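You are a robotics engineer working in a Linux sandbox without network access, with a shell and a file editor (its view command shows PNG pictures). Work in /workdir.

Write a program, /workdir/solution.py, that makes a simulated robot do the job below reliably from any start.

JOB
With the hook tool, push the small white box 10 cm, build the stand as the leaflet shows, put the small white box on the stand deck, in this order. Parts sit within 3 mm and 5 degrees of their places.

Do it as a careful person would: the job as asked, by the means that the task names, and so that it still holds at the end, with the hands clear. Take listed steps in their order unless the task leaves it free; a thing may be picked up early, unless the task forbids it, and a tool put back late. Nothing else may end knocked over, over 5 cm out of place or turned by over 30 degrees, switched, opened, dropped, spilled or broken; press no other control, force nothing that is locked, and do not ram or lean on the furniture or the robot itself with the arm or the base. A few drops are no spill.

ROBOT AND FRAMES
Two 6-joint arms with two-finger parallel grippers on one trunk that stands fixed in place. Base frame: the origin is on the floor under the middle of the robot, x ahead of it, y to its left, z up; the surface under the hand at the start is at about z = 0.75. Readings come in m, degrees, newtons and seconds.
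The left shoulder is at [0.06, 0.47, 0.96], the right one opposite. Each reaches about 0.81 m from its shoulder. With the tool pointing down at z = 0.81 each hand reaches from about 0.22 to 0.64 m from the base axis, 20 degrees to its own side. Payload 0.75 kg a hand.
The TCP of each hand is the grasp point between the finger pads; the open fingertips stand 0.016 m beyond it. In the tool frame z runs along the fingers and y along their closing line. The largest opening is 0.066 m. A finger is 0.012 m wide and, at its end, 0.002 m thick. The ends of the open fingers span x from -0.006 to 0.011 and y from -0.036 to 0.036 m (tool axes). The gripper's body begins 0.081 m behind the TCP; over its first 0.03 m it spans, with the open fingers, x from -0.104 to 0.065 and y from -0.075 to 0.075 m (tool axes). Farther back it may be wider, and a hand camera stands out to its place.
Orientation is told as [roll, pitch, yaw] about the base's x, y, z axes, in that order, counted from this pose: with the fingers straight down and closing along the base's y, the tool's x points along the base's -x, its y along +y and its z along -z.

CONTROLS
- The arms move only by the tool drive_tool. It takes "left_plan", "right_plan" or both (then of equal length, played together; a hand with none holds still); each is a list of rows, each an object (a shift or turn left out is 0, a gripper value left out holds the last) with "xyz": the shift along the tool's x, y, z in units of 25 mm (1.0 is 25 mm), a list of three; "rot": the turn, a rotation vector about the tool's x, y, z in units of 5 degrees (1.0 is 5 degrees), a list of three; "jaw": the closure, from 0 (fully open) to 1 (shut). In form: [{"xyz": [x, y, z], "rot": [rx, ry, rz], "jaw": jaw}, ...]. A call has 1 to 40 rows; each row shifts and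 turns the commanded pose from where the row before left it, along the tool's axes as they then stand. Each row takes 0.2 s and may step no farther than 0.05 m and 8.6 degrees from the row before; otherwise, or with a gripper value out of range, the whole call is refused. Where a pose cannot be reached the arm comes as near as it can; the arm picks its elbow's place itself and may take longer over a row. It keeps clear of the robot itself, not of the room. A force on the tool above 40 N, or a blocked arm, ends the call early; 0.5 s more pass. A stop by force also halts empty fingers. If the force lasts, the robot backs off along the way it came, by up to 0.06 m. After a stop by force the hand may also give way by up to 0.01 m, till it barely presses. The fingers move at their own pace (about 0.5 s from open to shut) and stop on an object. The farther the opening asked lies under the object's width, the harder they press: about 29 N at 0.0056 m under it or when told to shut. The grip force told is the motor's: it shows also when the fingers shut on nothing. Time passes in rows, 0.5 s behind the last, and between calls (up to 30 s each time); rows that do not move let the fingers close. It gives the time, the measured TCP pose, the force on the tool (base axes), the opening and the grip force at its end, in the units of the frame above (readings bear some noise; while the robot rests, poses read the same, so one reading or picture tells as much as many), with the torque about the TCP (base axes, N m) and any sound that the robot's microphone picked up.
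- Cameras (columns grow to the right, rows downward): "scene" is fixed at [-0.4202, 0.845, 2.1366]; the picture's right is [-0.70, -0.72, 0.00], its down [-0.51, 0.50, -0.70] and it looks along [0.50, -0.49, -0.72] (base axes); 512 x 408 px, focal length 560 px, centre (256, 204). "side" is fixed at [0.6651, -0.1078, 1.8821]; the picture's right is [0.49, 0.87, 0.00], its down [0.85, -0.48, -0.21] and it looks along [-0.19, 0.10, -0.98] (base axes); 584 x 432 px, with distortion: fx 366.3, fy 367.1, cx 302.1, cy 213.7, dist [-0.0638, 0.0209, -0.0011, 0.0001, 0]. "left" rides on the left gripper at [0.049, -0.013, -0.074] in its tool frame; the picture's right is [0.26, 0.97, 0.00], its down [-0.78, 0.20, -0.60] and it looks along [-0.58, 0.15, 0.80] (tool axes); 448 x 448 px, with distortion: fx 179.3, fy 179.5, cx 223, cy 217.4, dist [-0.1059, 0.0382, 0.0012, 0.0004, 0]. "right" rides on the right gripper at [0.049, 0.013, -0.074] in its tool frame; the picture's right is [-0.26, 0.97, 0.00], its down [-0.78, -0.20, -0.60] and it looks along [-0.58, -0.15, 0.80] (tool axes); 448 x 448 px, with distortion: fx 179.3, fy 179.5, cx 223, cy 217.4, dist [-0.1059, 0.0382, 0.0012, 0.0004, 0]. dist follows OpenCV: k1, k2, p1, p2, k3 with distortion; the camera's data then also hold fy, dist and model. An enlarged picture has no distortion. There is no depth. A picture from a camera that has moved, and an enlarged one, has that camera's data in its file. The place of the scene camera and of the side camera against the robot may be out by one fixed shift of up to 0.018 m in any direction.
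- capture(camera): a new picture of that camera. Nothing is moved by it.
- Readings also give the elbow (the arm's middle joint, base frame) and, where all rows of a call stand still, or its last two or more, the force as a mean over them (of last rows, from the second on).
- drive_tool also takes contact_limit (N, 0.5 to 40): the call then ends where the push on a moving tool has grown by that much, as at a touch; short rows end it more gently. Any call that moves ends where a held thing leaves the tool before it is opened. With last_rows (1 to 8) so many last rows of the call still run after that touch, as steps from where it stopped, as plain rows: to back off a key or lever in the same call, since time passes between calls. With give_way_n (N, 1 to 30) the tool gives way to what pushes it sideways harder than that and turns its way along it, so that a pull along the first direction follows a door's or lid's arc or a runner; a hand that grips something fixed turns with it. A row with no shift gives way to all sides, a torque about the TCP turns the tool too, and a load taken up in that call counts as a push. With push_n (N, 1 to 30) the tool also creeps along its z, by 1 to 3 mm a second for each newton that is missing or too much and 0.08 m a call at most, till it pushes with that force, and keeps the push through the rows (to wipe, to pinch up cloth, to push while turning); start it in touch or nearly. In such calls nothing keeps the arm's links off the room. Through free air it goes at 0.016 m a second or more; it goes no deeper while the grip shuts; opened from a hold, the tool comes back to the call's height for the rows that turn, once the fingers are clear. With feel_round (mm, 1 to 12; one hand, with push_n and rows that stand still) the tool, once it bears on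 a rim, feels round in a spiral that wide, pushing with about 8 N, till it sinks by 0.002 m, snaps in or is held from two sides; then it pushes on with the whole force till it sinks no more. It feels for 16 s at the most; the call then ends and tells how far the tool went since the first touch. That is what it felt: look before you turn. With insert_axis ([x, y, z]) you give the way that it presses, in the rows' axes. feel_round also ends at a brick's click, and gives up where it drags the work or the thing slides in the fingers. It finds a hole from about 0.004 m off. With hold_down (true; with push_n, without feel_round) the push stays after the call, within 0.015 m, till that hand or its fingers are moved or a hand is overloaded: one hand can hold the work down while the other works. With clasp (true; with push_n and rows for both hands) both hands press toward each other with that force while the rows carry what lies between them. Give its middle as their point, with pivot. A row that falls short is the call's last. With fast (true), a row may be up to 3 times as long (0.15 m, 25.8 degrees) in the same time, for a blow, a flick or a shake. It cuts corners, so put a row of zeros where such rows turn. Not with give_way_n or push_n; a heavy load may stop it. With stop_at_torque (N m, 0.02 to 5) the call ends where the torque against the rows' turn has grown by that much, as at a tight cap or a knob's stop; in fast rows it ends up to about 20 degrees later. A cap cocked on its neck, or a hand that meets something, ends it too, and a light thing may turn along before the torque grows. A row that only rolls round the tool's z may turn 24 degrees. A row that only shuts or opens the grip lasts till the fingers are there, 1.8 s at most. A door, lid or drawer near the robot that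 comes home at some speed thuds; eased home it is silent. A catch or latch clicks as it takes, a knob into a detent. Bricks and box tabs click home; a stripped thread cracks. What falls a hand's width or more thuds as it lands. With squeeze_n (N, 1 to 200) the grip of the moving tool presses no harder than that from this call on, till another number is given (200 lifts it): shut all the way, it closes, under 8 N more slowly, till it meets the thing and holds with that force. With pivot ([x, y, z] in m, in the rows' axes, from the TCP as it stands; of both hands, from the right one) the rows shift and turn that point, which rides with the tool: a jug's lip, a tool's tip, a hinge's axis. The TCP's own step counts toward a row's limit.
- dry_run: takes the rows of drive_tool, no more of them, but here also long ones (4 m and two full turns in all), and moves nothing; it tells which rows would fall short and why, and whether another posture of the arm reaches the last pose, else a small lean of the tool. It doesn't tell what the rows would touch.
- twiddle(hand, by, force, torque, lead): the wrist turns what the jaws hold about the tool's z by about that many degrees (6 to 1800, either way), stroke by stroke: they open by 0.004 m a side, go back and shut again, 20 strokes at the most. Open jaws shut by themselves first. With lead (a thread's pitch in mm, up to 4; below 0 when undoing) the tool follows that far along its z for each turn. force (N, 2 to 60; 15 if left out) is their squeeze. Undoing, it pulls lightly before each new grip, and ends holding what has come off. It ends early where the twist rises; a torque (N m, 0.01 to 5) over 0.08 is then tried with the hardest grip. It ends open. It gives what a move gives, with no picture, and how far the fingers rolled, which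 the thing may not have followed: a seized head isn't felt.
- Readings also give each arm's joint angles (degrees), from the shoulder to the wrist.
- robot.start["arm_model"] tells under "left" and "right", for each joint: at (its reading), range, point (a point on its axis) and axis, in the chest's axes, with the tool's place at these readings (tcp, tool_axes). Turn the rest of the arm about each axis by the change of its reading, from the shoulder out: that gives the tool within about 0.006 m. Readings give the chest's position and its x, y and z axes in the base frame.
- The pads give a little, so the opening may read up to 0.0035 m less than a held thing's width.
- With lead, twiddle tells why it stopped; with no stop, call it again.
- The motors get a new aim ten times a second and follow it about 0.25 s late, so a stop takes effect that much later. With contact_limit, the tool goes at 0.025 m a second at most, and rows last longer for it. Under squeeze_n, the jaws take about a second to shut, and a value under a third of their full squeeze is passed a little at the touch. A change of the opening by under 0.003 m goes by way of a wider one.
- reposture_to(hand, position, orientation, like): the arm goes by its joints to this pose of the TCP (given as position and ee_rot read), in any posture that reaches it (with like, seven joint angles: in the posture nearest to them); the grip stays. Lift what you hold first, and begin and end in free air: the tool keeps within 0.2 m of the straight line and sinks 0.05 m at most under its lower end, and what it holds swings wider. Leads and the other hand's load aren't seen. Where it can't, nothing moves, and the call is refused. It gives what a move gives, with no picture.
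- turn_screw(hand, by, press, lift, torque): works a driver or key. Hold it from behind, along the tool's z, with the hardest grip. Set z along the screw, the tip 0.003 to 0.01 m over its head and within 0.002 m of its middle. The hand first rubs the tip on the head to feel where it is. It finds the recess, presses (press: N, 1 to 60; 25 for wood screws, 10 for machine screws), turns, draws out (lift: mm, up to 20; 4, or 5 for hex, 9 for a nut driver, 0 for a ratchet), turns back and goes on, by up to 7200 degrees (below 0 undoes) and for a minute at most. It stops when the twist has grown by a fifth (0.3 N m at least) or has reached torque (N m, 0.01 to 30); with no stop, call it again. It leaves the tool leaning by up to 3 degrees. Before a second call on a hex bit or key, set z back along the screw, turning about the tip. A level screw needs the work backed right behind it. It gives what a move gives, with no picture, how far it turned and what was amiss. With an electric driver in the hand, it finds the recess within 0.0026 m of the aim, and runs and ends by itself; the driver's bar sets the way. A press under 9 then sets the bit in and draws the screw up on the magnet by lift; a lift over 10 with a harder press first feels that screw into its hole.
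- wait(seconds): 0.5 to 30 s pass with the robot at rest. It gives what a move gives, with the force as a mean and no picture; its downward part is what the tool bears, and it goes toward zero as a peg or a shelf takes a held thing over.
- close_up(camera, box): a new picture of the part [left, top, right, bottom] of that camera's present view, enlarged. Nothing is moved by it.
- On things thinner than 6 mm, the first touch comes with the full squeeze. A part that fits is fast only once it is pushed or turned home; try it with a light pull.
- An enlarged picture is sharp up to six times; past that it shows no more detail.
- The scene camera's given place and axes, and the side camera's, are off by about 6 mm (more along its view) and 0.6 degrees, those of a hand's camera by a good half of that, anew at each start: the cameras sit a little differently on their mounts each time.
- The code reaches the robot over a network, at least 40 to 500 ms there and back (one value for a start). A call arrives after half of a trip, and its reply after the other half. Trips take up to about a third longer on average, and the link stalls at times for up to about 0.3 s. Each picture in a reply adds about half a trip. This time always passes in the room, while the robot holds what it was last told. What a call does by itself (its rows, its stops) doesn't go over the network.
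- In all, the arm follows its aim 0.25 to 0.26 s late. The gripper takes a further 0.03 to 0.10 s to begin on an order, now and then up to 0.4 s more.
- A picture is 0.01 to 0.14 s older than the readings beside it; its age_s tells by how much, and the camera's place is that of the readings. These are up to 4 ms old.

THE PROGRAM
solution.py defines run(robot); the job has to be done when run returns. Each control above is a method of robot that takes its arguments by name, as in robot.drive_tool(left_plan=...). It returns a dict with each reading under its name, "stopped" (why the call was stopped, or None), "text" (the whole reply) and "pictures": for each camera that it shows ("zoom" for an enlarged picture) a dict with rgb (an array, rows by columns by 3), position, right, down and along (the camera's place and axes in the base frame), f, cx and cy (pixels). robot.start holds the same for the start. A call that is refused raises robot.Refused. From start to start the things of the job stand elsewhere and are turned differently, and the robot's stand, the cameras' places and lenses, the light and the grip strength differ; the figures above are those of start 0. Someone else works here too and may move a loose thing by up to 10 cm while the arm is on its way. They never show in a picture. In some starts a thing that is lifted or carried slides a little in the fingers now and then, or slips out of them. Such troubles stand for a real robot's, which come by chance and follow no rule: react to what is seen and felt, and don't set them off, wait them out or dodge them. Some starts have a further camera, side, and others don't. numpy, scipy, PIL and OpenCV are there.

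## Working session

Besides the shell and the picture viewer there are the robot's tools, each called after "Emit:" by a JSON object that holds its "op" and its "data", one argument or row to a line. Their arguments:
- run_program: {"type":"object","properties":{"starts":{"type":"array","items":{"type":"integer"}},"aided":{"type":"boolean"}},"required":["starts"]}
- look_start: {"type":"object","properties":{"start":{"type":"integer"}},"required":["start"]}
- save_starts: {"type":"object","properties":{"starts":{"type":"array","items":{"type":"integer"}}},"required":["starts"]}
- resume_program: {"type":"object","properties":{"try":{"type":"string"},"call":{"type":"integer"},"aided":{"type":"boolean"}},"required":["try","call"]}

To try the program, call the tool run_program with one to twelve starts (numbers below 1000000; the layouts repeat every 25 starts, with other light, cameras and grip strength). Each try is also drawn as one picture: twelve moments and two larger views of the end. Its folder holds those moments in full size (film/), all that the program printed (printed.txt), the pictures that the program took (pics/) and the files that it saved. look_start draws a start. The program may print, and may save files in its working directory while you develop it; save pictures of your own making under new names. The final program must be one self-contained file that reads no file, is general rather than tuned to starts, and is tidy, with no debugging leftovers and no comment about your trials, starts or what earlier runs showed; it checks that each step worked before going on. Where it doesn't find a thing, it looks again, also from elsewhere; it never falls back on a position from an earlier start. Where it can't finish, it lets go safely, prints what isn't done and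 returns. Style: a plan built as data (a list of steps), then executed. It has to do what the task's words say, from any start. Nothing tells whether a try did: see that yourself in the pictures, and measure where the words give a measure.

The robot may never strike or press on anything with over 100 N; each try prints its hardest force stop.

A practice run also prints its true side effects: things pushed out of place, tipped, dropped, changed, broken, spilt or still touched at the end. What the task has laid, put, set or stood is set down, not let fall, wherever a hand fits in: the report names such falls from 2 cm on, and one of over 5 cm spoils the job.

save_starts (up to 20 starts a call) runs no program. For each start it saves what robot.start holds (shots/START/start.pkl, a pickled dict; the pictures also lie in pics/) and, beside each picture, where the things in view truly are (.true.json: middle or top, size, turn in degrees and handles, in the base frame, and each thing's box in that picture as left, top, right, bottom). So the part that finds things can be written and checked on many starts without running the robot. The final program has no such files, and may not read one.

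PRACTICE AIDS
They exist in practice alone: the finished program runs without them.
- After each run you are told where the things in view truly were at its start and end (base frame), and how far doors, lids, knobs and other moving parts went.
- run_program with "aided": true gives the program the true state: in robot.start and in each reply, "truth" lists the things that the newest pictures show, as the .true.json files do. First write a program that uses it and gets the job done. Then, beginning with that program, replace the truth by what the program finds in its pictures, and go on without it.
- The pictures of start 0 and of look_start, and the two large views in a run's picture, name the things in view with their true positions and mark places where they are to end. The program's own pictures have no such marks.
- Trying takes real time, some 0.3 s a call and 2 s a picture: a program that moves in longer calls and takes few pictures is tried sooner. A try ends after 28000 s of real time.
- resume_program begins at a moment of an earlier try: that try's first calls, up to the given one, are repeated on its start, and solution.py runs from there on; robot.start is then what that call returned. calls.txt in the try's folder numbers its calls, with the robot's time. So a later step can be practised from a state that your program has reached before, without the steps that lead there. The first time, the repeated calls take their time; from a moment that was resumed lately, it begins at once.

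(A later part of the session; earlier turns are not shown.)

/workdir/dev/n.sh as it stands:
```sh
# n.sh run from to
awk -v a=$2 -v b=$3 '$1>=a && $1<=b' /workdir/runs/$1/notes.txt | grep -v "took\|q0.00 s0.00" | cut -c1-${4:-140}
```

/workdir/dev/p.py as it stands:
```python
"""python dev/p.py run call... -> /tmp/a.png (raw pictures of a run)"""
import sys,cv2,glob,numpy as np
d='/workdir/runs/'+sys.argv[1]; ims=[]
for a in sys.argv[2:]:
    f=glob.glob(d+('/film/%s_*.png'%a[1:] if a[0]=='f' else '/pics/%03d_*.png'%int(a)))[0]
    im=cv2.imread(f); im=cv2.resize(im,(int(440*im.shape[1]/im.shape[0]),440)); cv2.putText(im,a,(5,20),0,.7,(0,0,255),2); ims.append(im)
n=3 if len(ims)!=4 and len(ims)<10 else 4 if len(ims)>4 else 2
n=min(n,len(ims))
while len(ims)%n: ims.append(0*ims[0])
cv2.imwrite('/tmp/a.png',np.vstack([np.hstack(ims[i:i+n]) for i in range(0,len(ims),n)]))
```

View /workdir/runs/022_start102/film.png

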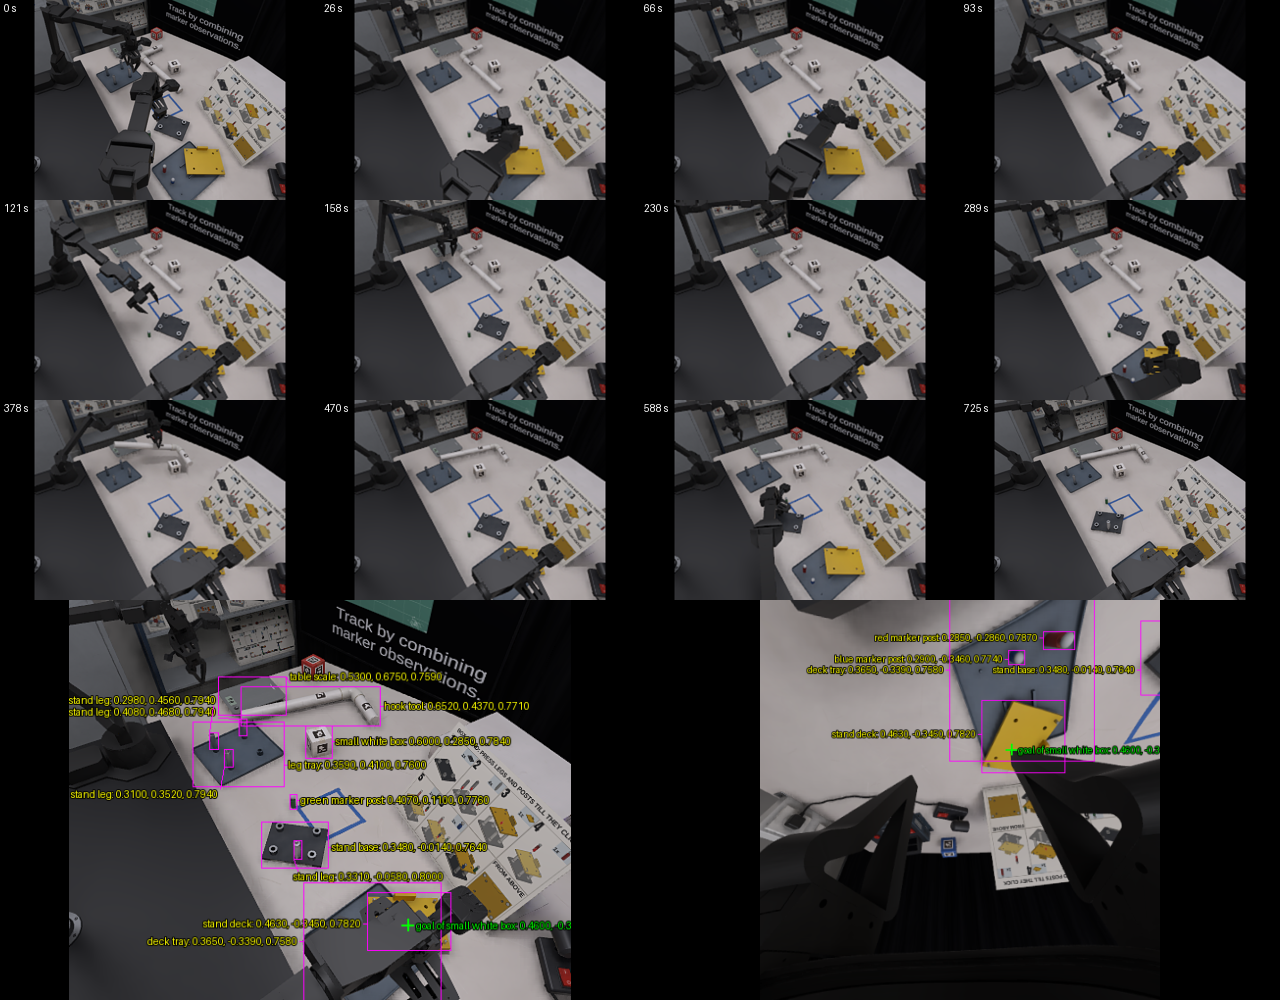

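```bash
cd /workdir; cat dev/c.py; python dev/c.py 022_start102 r 242 250; bash dev/n.sh 022_start103 52 300 190
```

```text
import sys; sys.path.insert(0,'/workdir/dev')
from lib import *
r=Run(sys.argv[1]); h={'l':'left','r':'right'}[sys.argv[2]]; a=fake_arm(h); I=lambda v:np.round(v).astype(int)
for k in range(int(sys.argv[3])-1,int(sys.argv[4])):
    c=r.calls[k]
    if h+'_plan' in c['kw'] or c['kw'].get('hand')==h:
        A=c['arms'][h]; print(k+1,c['name'][:5],len(c['kw'].get(h+'_plan',[])),np.round(A['tool'][:3,3]*1e3,1).tolist(),'aim-read',I((A['aim']-reading(c['r'],h))[:3,3]*1e3),'F',I(c['r'][h+'_ft_force']),'q',I(a.backward(reading(c['r'],h))/DEG),'w%.1f'%(c['r'][h+'_grip_width']*1e3))
243 drive 5 [390.2, -50.5, 782.3] aim-read [3 4 6] F [ -8 -10   6] q [52 43 79 -3 51 26] w21.6
244 drive 5 [388.5, -50.8, 782.5] aim-read [ 8  9 31] F [ -2  -3 -13] q [52 43 79 -3 51 26] w21.3
245 drive 31 [335.3, 51.5, 781.3] aim-read [-16  18  12] F [ -8 -35   2] q [63 56 53 -5 66 37] w21.3
246 drive 15 [335.5, 52.0, 781.3] aim-read [-17  19   8] F [-4 -5  0] q [63 56 53 -5 66 37] w21.3
247 repos 0 [335.6, 51.9, 781.3] aim-read [0 0 0] F [-1 -3  7] q [63 56 53 -5 66 37] w21.3
248 drive 2 [336.7, 50.1, 779.9] aim-read [-1  2  1] F [ 0 -3  9] q [63 56 53 -5 66 37] w44.9
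249 drive 11 [328.3, 50.2, 823.1] aim-read [ 1  5 31] F [14 26 -6] q [64 51 54 -5 70 37] w45.3
250 drive 2 [328.1, 50.0, 823.4] aim-read [ 1  6 31] F [ -4 -10  -2] q [64 51 54 -5 70 37] w66.0
52 p14 seek tray at [380.0 380.0]: 1
55 p15 sight l tray q0.92 s0.97 ok at [492.5 407.9 750.1] [-0.0 -0.3 99.7] d[-0.0 -0.1 -0.0] err[7.5 -8.2 -3.4] y-79 t0
58 p16 seek leg at [400.0 400.0]: 2
61 p17 sight l leg q0.81 s0.87 ok at [429.4 451.6 756.8] [0.2 0.1 0.0] d[-0.4 0.9 1.8] err[7.5 -5.6 1.0] y-79 t0
64 p18 seek leg at [400.0 400.0]: 2
67 p19 sight l leg q0.89 s0.86 ok at [447.5 350.7 755.9] [2.4 -0.4 -0.1] d[-1.0 4.2 1.1] err[6.3 -4.9 -0.0] y-79 t0
70 p20 seek leg at [400.0 400.0]: 2
73 p21 sight l leg q0.91 s0.80 ok at [538.0 472.3 756.1] [2.7 0.2 0.1] d[-0.6 2.3 -0.1] err[8.2 -6.5 0.2] y-79 t0
76 p22 seek leg at [400.0 400.0]: 2
79 p23 sight l leg q0.37 s1.00 NO at [554.7 377.5 754.2] [-0.9 -0.1 0.0] d[7.9 -5.4 -1.0] 
82 p24 sight l leg q0.18 s0.68 NO at [442.2 388.9 761.0] [0.1 89.4 100.5] d[-0.1 -1.1 -0.4] 
85 p25 seek leg at [500.0 500.0]: 2
88 p26 sight l leg q0.85 s0.86 ok at [553.5 365.7 756.6] [-1.0 2.0 0.3] d[3.5 -4.9 1.8] err[5.8 -8.6 0.7] y-79 t0
91 p27 seek box at [660.0 300.0]: 0
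94 p28 seek box at [730.0 250.0]: 0
97 p29 seek box at [500.0 250.0]: 1
100 p30 sight l box q0.82 s1.00 ok at [558.1 165.6 749.4] [0.1 0.0 45.4] d[0.2 0.4 -0.6] err[4.1 -8.5 -0.6] y46 t0
103 p31 seek hook at [700.0 280.0]: 1
106 p32 sight l hook q0.93 s0.68 ok at [716.0 403.8 777.0] [-1.2 0.7 -80.7] d[1.1 0.8 -0.1] err[4.2 -12.4 1.8] y-80 t1
111 p33 seek leaflet at [720.0 -240.0]: 1
114 p34 sight r leaflet q0.94 s1.00 ok at [748.6 -285.4 756.7] [0.5 0.1 -93.0] d[-2.4 0.8 3.0] err[-9.6 -14.6 4.0] y-93 t0
117 p35 seek deck at [480.0 -300.0]: 1
120 p36 sight r deck q0.82 s1.00 ok at [569.6 -364.7 764.2] [5.4 -3.5 128.4] d[-0.3 -0.2 -0.3] err[-5.6 -8.6 0.1] y129 t6
123 p37 seek tray at [380.0 -380.0]: 1
126 p38 sight r tray q0.90 s0.76 ok at [455.5 -328.9 749.6] [0.1 0.1 93.3] d[0.3 -0.8 -0.5] err[-5.4 -6.9 -3.4] y-86 t0
129 p39 seek red post at [320.0 -240.0]: 2
132 p40 sight r red post q0.94 s0.87 ok at [377.9 -272.9 752.2] [0.1 1.0 0.0] d[-4.8 5.7 4.0] err[-2.6 -5.9 -1.8] y-86 t0
135 p41 seek green post at [320.0 -240.0]: 2
138 p42 sight r green post q0.91 s1.00 ok at [413.2 -180.0 747.3] [0.7 0.2 -0.0] d[-1.5 -0.5 0.3] err[-0.7 -8.4 -2.2] y179 t0
141 p43 seek blue post at [320.0 -240.0]: 0
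144 p44 seek blue post at [270.0 -250.0]: 0
147 p45 seek blue post at [500.0 -250.0]: 0
150 p46 seek blue post at [270.0 0.0]: 0
153 p47 seek blue post at [270.0 -500.0]: 0
158 p48 seek blue post at [500.0 0.0]: 1
161 p49 sight l blue post q0.23 s1.00 NO at [606.4 93.2 761.2] [-179.7 89.4 178.7] d[-0.7 4.5 0.2] 
166 p50 seek blue post at [500.0 -500.0]: 1
169 p51 sight r blue post q0.95 s1.00 ok at [444.4 -494.3 747.8] [-0.8 0.3 -0.0] d[0.9 1.5 -1.4] err[-6.4 -5.1 -1.7] y-102 t0
169 == push the box with the hook (475 s)
174 p52 sight l box q0.81 s1.00 ok at [557.6 165.8 749.7] [0.1 0.2 45.2] d[-0.5 0.2 0.3] err[3.7 -8.2 -0.3] y46 t0
177 p53 sight l hook q0.86 s0.91 ok at [714.4 402.6 778.8] [-1.4 1.0 -80.5] d[-1.5 -1.2 1.8] err[3.0 -13.3 2.0] y-80 t1
177 take hook l51 leeway 4
181 p54 sight l hook q0.72 s0.53 ok at [714.7 400.8 776.1] [-0.9 0.8 -79.1] d[0.3 -1.7 -2.7] err[8.0 -12.1 0.8] y-80 t1
185 settle 1 nudges, miss [-0.3 0.5 0.1 -0.2 -0.1 -0.0]
188 p55 hold l hook q0.75 w45.5 [3.8 -0.1 -5.6 1.2 -4.4 0.7] err[-3.9 -13.2 9.3] y-80 t4
191 p56 hold l hook q0.65 w45.5 [3.6 -0.2 -0.1 -14.0 -59.0 2.0] err[-17.6 -37.2 23.1] y-22 t45
192 p57 sight l box q0.70 s0.21 ok at [558.5 166.7 750.1] [0.1 0.2 45.7] d[0.9 0.9 0.4] err[4.6 -7.3 0.1] y46 t0
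203 settle 5 nudges, miss [-10.4 15.1 12.3 -3.1 -0.2 0.3]
203 Trying to push the box with the hook: the left hand doesn't get to its place.
205 p58 sight l box q0.42 s0.13 NO at [565.3 165.5 750.1] [0.2 0.2 42.5] d[6.9 -1.2 -0.0] 
208 p59 sight r box q0.77 s0.58 ok at [564.9 164.5 750.2] [0.1 0.2 45.7] d[6.5 -2.2 0.1] err[4.0 -8.5 0.2] y47 t0
213 p60 hold l hook q0.48 w45.1 [0.0 0.0 0.0 -0.0 0.0 0.0] err[-34.4 -56.0 55.6] y-22 t17
213 Trying to push the box with the hook: it isn't clear how the hook is held.
215   STOP 215 stopped in row 20 (left hand): the held thing left the tool; the commanded pose is now the measured one
220 p62 sight r box q0.77 s1.00 ok at [565.7 164.7 749.3] [0.0 0.3 45.5] d[0.8 0.3 -0.9] err[4.9 -8.1 -0.7] y47 t0
224 Trying to push the box with the hook: the hook has left the fingers.
224 release hook at [523.2 20.4 896.8] [-12.9 -23.4 -39.3] w0.0
230 p63 seek hook at [731.1 -42.3]: 0
233 p64 seek hook at [730.0 0.0]: 0
238 p65 seek hook at [730.0 -250.0]: 0
241 p66 seek hook at [500.0 0.0]: 1
246 p67 sight l hook q0.89 s1.00 ok at [381.5 218.1 778.3] [-1.6 -1.5 -73.3] d[-0.3 -3.6 9.0] err[1.4 -7.6 -2.4] y-73 t3
249 p68 sight l box q0.78 s1.00 ok at [564.4 164.5 748.8] [0.1 0.3 45.8] d[-1.3 -0.3 -0.5] err[3.6 -8.5 -1.2] y47 t0
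252 p69 sight l hook q0.95 s1.00 ok at [382.3 217.6 776.8] [-0.9 -2.8 -73.4] d[0.8 -0.5 -1.5] err[2.0 -8.1 1.7] y-73 t3
252 take hook l12 leeway 21
256 p70 sight l hook q0.97 s0.51 ok at [382.0 217.5 775.4] [-1.0 -3.0 -73.4] d[-0.3 -0.1 -1.4] err[1.5 -8.3 0.6] y-73 t3
262 settle 2 nudges, miss [-0.1 -0.3 -0.7 0.1 -0.0 0.0]
265 p71 hold l hook q0.93 w39.2 [0.0 -0.1 0.7 -0.3 -0.4 0.2] err[1.8 -8.6 0.5] y-73 t2
268 p72 hold l hook q0.93 w39.2 [0.1 0.1 0.0 -0.8 0.1 0.0] err[1.5 -5.4 1.9] y-127 t26
272 p74 sight r box q0.86 s0.94 ok at [565.6 164.5 750.5] [-0.2 0.2 45.5] d[1.2 0.0 1.7] err[4.6 -8.3 0.5] y47 t0
277 settle 1 nudges, miss [-1.7 -0.3 -1.6 -0.3 -0.4 0.3]
280 settle 1 nudges, miss [-0.8 -0.5 -0.3 -0.1 -0.1 -0.1]
286 p76 sight r box q0.77 s0.52 ok at [640.8 242.5 749.5] [-0.1 0.2 45.1] d[2.2 3.6 -1.0] err[6.9 -8.4 -0.5] y47 t0
286 pushed 112.0
286 == lay the hook down (769 s)
292 p77 hold l hook q0.82 w38.5 [0.5 0.1 3.9 3.4 -0.2 -0.3] err[4.0 -7.8 -2.1] y-8 t3
295 settle 1 nudges, miss [0.7 0.3 -1.2 -0.1 0.2 -0.1]
296 release hook at [316.9 157.7 775.5] [-1.3 0.5 -8.7] w38.5
```

View /workdir/runs/022_start103/film.png

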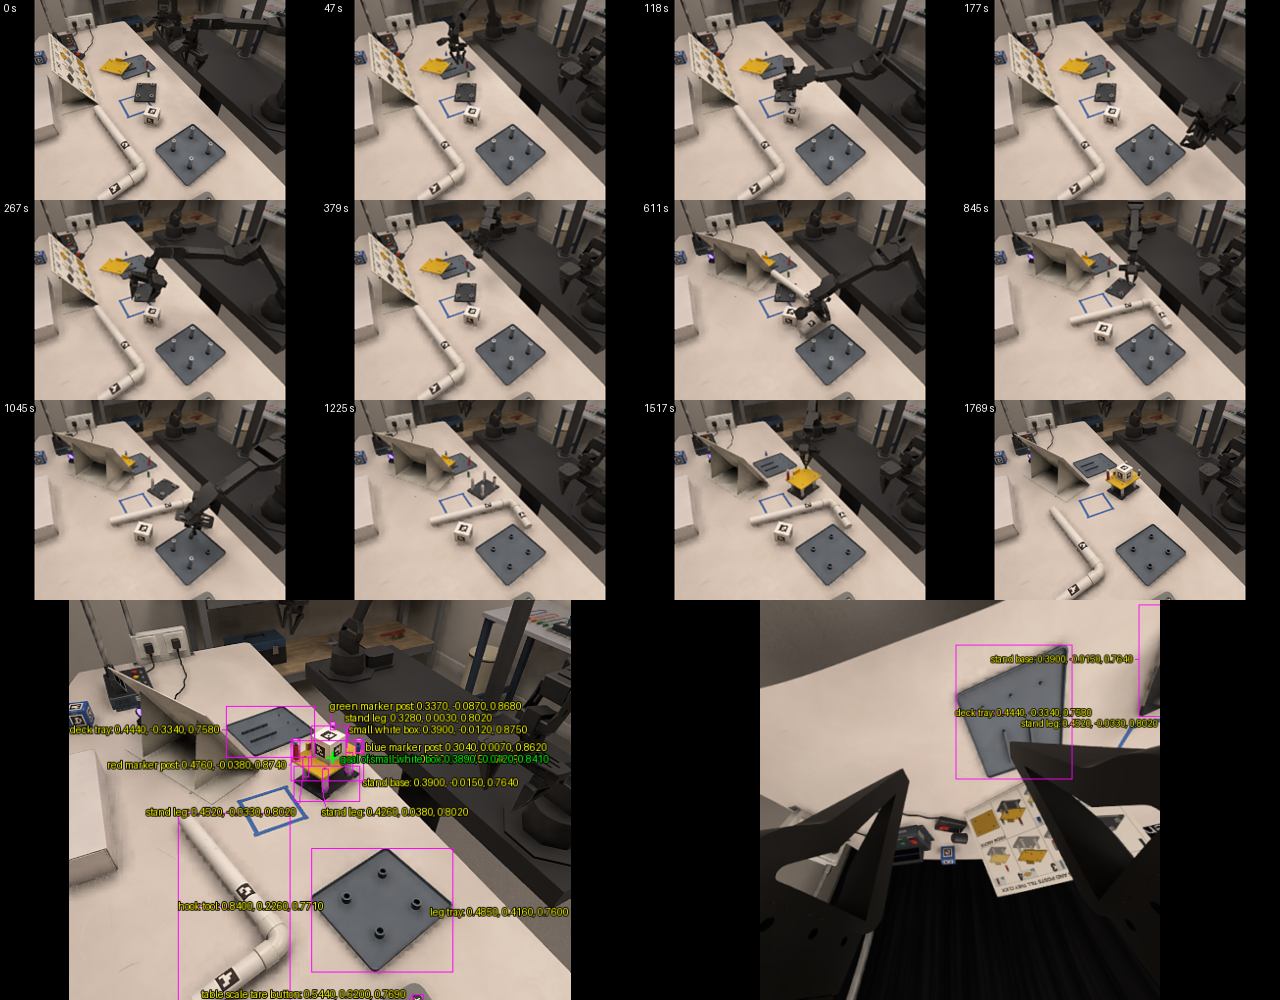

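```bash
cd /workdir; python dev/p.py 021_start103 678 687 700 706 725 731 740 752 755; grep -h "take hook" runs/0{18,19,20}*/notes.txt | awk '{print $4,$6}' | tr '\n' ';'; echo; for f in runs/0{17,18,19,20,22}*/notes.txt; do echo -n "$(echo $f | cut -c6-17) "; grep -E "take box|hold . box|release box" -A0 $f | sed -E 's/ err.*//; s/^[0-9]+ //; s/p[0-9]+ hold . box//; s/release box at .* w/rel w/; s/take box//' | tr '\n' '|' | cut -c1-260; echo; done
```

```text
l36 17;l46 14;l13 9;l46 9;l13 28;l40 14;l14 7;l40 10;l18 12;l46 13;l46 10;l35 21;l23 5;l40 0;l35 8;l45 4;l14 11;l41 11;l13 11;l35 21;l14 8;l41 14;l8 10;l31 24;l36 24;l31 24;l12 27;l36 14;l41 14;l36 11;l40 7;l40 10;l46 16;l3 11;l18 17;l23 16;l41 12;l36 16;l36 17;l36 16;l46 15;l47 11;l51 4;l22 11;l46 15;l46 7;l36 16;l36 17;l46 8;l13 28;l40 14;l14 7;l45 11;l14 4;l41 16;l13 7;
017_start27/ 
017_start28/  l0 leeway 26|--| q0.64 w61.6 [-1.2 0.3 1.3 -0.7 -0.8 -0.8]| q0.69 w61.6 [0.9 -0.0 -1.0 0.7 0.9 0.6]|--| q0.67 w61.6 [-0.2 0.0 -0.0 -0.1 0.3 -0.1]|--|rel w61.6|

017_start32/ 
017_start36/  l1 leeway 31|--| q0.65 w61.4 [-0.4 1.3 -0.4 0.4 0.5 0.7]| q0.72 w61.4 [-0.7 -0.3 0.3 -0.3 0.2 -0.9]|--| q0.71 w61.4 [0.6 0.0 0.3 0.2 0.1 0.2]|--|rel w61.4|

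017_start37/ 
017_start40/  l0 leeway 10|--| q0.75 w60.7 [-0.1 0.0 -0.4 0.3 -0.1 0.4]| q0.85 w58.4 [-2.6 2.0 -0.5 0.0 2.4 4.3]|--| q0.83 w58.4 [-0.0 0.1 0.0 -0.0 0.1 0.0]|--|rel w58.4|

017_start42/  l2 leeway 18|--| q0.88 w61.6 [-0.6 0.6 0.4 -0.7 -0.7 -0.1]| q0.89 w61.6 [-0.2 0.1 -0.1 -0.1 -0.4 -0.0]|--| q0.90 w61.6 [0.1 0.0 -0.2 -0.1 -0.3 0.0]|--|rel w61.6|

017_start46/  l0 leeway 24|--| q0.76 w60.9 [0.5 -0.2 -0.2 0.4 0.0 -0.1]| q0.88 w59.2 [-2.2 -0.6 -0.5 0.7 2.9 -0.5]|--| q0.83 w59.2 [-0.0 -0.0 0.1 0.1 0.0 -0.1]|--|rel w59.2|

018_start26/  l0 leeway 23|--| q0.75 w61.5 [1.2 -0.2 -0.5 1.6 0.0 1.0]| q0.75 w61.5 [0.1 0.1 -0.0 -0.3 0.3 -0.1]|--| q0.74 w61.5 [0.0 0.0 -0.0 -0.1 0.2 -0.0]|--|rel w61.5|

018_start27/  l0 leeway 20|--| q0.69 w60.9 [-0.5 0.2 -0.1 -0.1 0.2 -0.1]| q0.70 w60.9 [0.3 0.0 -0.1 0.2 0.3 0.4]|--| q0.69 w60.9 [0.1 0.0 -0.1 0.0 0.2 0.1]|--|rel w60.9|

018_start29/  l0 leeway 11|--| q0.74 w61.1 [-0.0 0.2 -0.4 0.5 -0.0 -0.2]| q0.76 w61.1 [0.0 -0.0 0.0 0.1 0.4 0.1]|--| q0.80 w61.1 [0.0 0.1 -0.0 0.1 0.2 0.3]|--|rel w61.1|

018_start30/  l0 leeway 20|--| q0.74 w60.6 [0.3 0.7 -0.6 0.6 0.1 0.9]| q0.77 w60.6 [0.0 -0.0 0.0 0.2 0.3 0.2]|--| q0.77 w60.6 [0.1 0.0 -0.1 -0.0 0.2 0.1]|--|rel w60.6|

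018_start31/  l1 leeway 4|--| q0.72 w58.8 [-6.4 1.6 -2.5 -0.1 -0.3 4.8]| q0.73 w58.8 [0.1 0.2 -0.1 -0.1 0.4 0.3]|--| q0.72 w58.8 [0.0 -0.2 -0.1 -0.1 0.6 -0.5]|--|rel w58.6|

018_start32/  l0 leeway 15|--| q0.64 w60.5 [-0.6 0.3 -0.6 0.1 0.2 0.2]| q0.81 w60.5 [-0.3 0.1 0.9 -0.2 -0.4 -0.1]|--| q0.79 w60.5 [0.1 -0.1 -0.2 0.1 0.2 0.1]|--|rel w60.5|

018_start33/  l0 leeway 11|--| q0.74 w60.5 [-0.4 -1.1 0.0 0.1 -0.0 -0.5]| q0.74 w60.5 [-0.1 -0.0 0.1 0.2 0.2 0.2]|--| q0.79 w60.5 [0.3 0.0 -0.2 0.2 0.4 0.3]|--|rel w60.5|

018_start34/  l0 leeway 7|--| q0.66 w60.8 [-0.1 0.6 -0.1 0.3 0.3 0.9]| q0.77 w60.7 [0.7 -0.1 -0.1 0.7 0.1 0.7]|--| q0.78 w60.7 [0.2 0.1 -0.2 0.1 0.3 0.3]|--|rel w60.8|

018_start35/  l0 leeway 18|--| q0.75 w60.7 [0.5 0.8 -0.7 0.1 0.0 0.3]| q0.80 w60.7 [0.2 -0.1 -0.1 0.5 0.3 0.4]|--| q0.81 w60.7 [0.1 0.0 -0.1 -0.0 0.3 0.0]|--|rel w60.7|

018_start37/  l0 leeway 21|--| q0.67 w61.4 [1.0 -0.3 -1.1 0.7 -0.0 0.4]| q0.74 w61.4 [-1.6 0.5 1.2 -0.7 -0.3 -0.7]|--| q0.73 w61.4 [1.6 -0.4 -1.4 0.7 1.0 0.8]|--|rel w61.0|

018_start38/  l0 leeway 8|--| q0.74 w61.7 [-0.2 0.6 -1.1 1.2 0.1 1.0]| q0.75 w61.7 [0.0 0.1 0.1 0.0 0.1 0.3]|--| q0.78 w61.7 [0.0 0.0 -0.1 -0.4 0.4 -0.4]|--|rel w61.7|

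018_start39/  l0 leeway 13|--| q0.65 w61.2 [-0.2 0.1 -0.5 -0.0 0.2 -0.4]| q0.77 w61.2 [0.7 -0.0 -0.1 0.7 0.1 0.9]|--| q0.75 w61.2 [-0.1 -0.1 -0.0 -0.1 0.2 -0.3]|--|rel w61.2|

019_start41/  l0 leeway 21|--| q0.78 w61.2 [-0.4 0.2 0.6 -0.0 -0.3 -0.3]| q0.75 w61.2 [0.3 -0.1 -1.1 -0.1 1.4 -0.1]|--| q0.75 w61.2 [-0.5 0.1 1.0 0.1 -1.1 0.3]|--|rel w61.2|

019_start43/  l0 leeway 14|--| q0.75 w60.9 [0.1 -0.6 -0.0 -0.2 -0.1 -0.2]| q0.75 w60.9 [0.2 -0.0 -0.1 0.3 0.3 0.3]|--| q0.73 w60.9 [-0.0 0.0 0.0 -0.2 0.2 -0.2]|--|rel w60.9|

019_start44/  l0 leeway 5|--|rel w0.6|--| l0 leeway 12|--| q0.78 w60.2 [-0.1 0.7 0.1 0.6 -0.2 0.9]| q0.77 w60.2 [0.2 -0.1 -0.1 0.5 0.1 0.4]|--| q0.76 w60.2 [0.1 0.0 -0.1 0.0 0.3 0.0]|--|rel w60.2|

019_start45/  l0 leeway 17|--| q0.68 w61.0 [0.1 0.1 -0.3 -0.5 1.2 -0.4]| q0.81 w61.0 [0.1 -0.1 0.2 1.2 -0.8 1.2]|--| q0.80 w61.0 [0.0 -0.0 -0.0 -0.1 0.1 -0.1]|--|rel w61.0|

019_start47/  l0 leeway 17|--| q0.75 w60.6 [-0.1 0.2 0.2 0.6 -0.2 0.5]| q0.74 w60.6 [0.1 0.0 -0.1 -0.3 0.4 -0.3]|--| q0.79 w60.6 [0.1 0.1 -0.1 0.8 0.1 0.9]|--|rel w60.6|

019_start48/  l0 leeway 9|--| q0.63 w60.5 [-1.7 -0.1 0.4 -0.4 -0.0 0.0]| q0.79 w60.2 [0.5 -0.1 -0.0 0.7 0.3 0.6]|--| q0.79 w60.2 [0.2 0.1 -0.2 0.2 0.3 0.4]|--|rel w60.2|

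019_start49/  l0 leeway 14|--| q0.73 w61.0 [0.2 0.2 -0.2 0.2 0.2 0.2]| q0.70 w60.9 [0.5 -0.3 -0.1 1.0 0.4 0.5]|--| q0.74 w60.9 [0.1 0.1 -0.1 -0.2 0.2 0.2]|--|rel w60.9|

019_start50/ 
019_start52/  l1 leeway 13|--| q0.69 w61.2 [-0.6 0.0 1.2 -0.2 -1.0 -0.5]| q0.59 w61.2 [0.9 0.0 -0.9 0.3 1.0 0.5]|--| q0.66 w61.2 [-0.1 -0.0 0.1 -0.1 0.1 -0.1]|--|rel w61.2|

019_start53/  l0 leeway 26|--| q0.65 w61.4 [-1.3 0.8 1.2 -0.6 -0.9 -0.7]| q0.72 w61.2 [1.1 -0.2 -1.2 0.8 1.0 0.7]|--| q0.68 w61.2 [-0.3 0.1 -0.0 -0.2 0.3 -0.2]|--|rel w61.2|

019_start61/  l0 leeway 27|--| q0.73 w61.1 [0.6 0.6 -1.0 0.2 0.9 -0.1]| q0.75 w61.1 [-0.1 -0.1 -0.0 0.0 0.9 -0.5]|--| q0.71 w61.1 [-0.4 -0.1 0.8 0.5 -0.7 0.2]|--|rel w61.1|

019_start67/  l1 leeway 12|--| q0.71 w61.2 [-0.8 -0.1 0.3 0.8 -0.7 0.7]| q0.63 w61.2 [0.3 -0.2 -0.5 -0.4 0.8 -0.6]|--| q0.76 w61.2 [0.3 0.1 -0.4 0.2 0.5 0.4]|--|rel w61.5|

020_start50/  l1 leeway 37|--| q0.66 w61.2 [0.2 0.5 -0.4 0.5 -0.1 1.1]| q0.73 w61.2 [-0.0 0.2 0.1 0.7 0.4 0.7]|--| q0.73 w61.2 [0.6 0.0 -0.7 -0.2 1.3 0.2]|--| q0.70 w61.2 [-0.3 -0.0 0.4 0.1 0.2 -0.3]|--|rel w61.2|

020_start51/ 
020_start54/  l0 leeway 9|--| q0.62 w61.1 [-0.7 0.5 -0.1 0.2 -0.1 0.2]| q0.79 w61.1 [0.7 -0.2 -0.2 0.7 0.3 0.4]|--| q0.76 w61.1 [0.0 -0.0 -0.0 -0.1 0.2 -0.1]|--|rel w61.1|

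020_start55/  l0 leeway 21|--| q0.76 w60.7 [-0.1 0.5 -0.2 0.3 0.1 0.3]| q0.76 w60.7 [0.4 -0.1 -0.0 0.6 0.2 0.6]|--| q0.77 w60.7 [-0.1 0.0 0.0 -0.1 0.1 -0.1]|--|rel w60.7|

020_start65/  l0 leeway 10|--| q0.79 w60.5 [0.2 0.3 -0.4 -0.0 -0.1 0.1]| q0.77 w60.5 [0.0 -0.1 -0.1 -0.0 0.3 -0.2]|--| q0.77 w60.5 [0.0 0.0 0.0 0.2 0.1 0.3]|--|rel w60.5|

020_start71/  l0 leeway 24|--| q0.71 w61.6 [0.2 0.1 -0.7 0.1 -0.1 0.0]|--|rel w11.3|--| l0 leeway 25|--| q0.75 w60.8 [0.4 0.2 -0.4 0.4 -0.2 0.6]| q0.76 w60.8 [0.0 0.1 -0.1 -0.2 0.5 -0.0]|--| q0.79 w60.8 [0.1 0.0 -0.1 -0.3 0.3 -0.3]|--|rel w60.8|

022_start102 
022_start103  l0 leeway 7|--| q0.76 w61.4 [0.7 0.3 0.5 0.5 0.1 0.1]| q0.61 w61.4 [-0.3 0.1 0.1 -0.6 0.4 -0.6]|--| q0.73 w61.4 [0.8 -0.1 -0.3 0.8 0.2 0.8]|--|rel w61.4|
```

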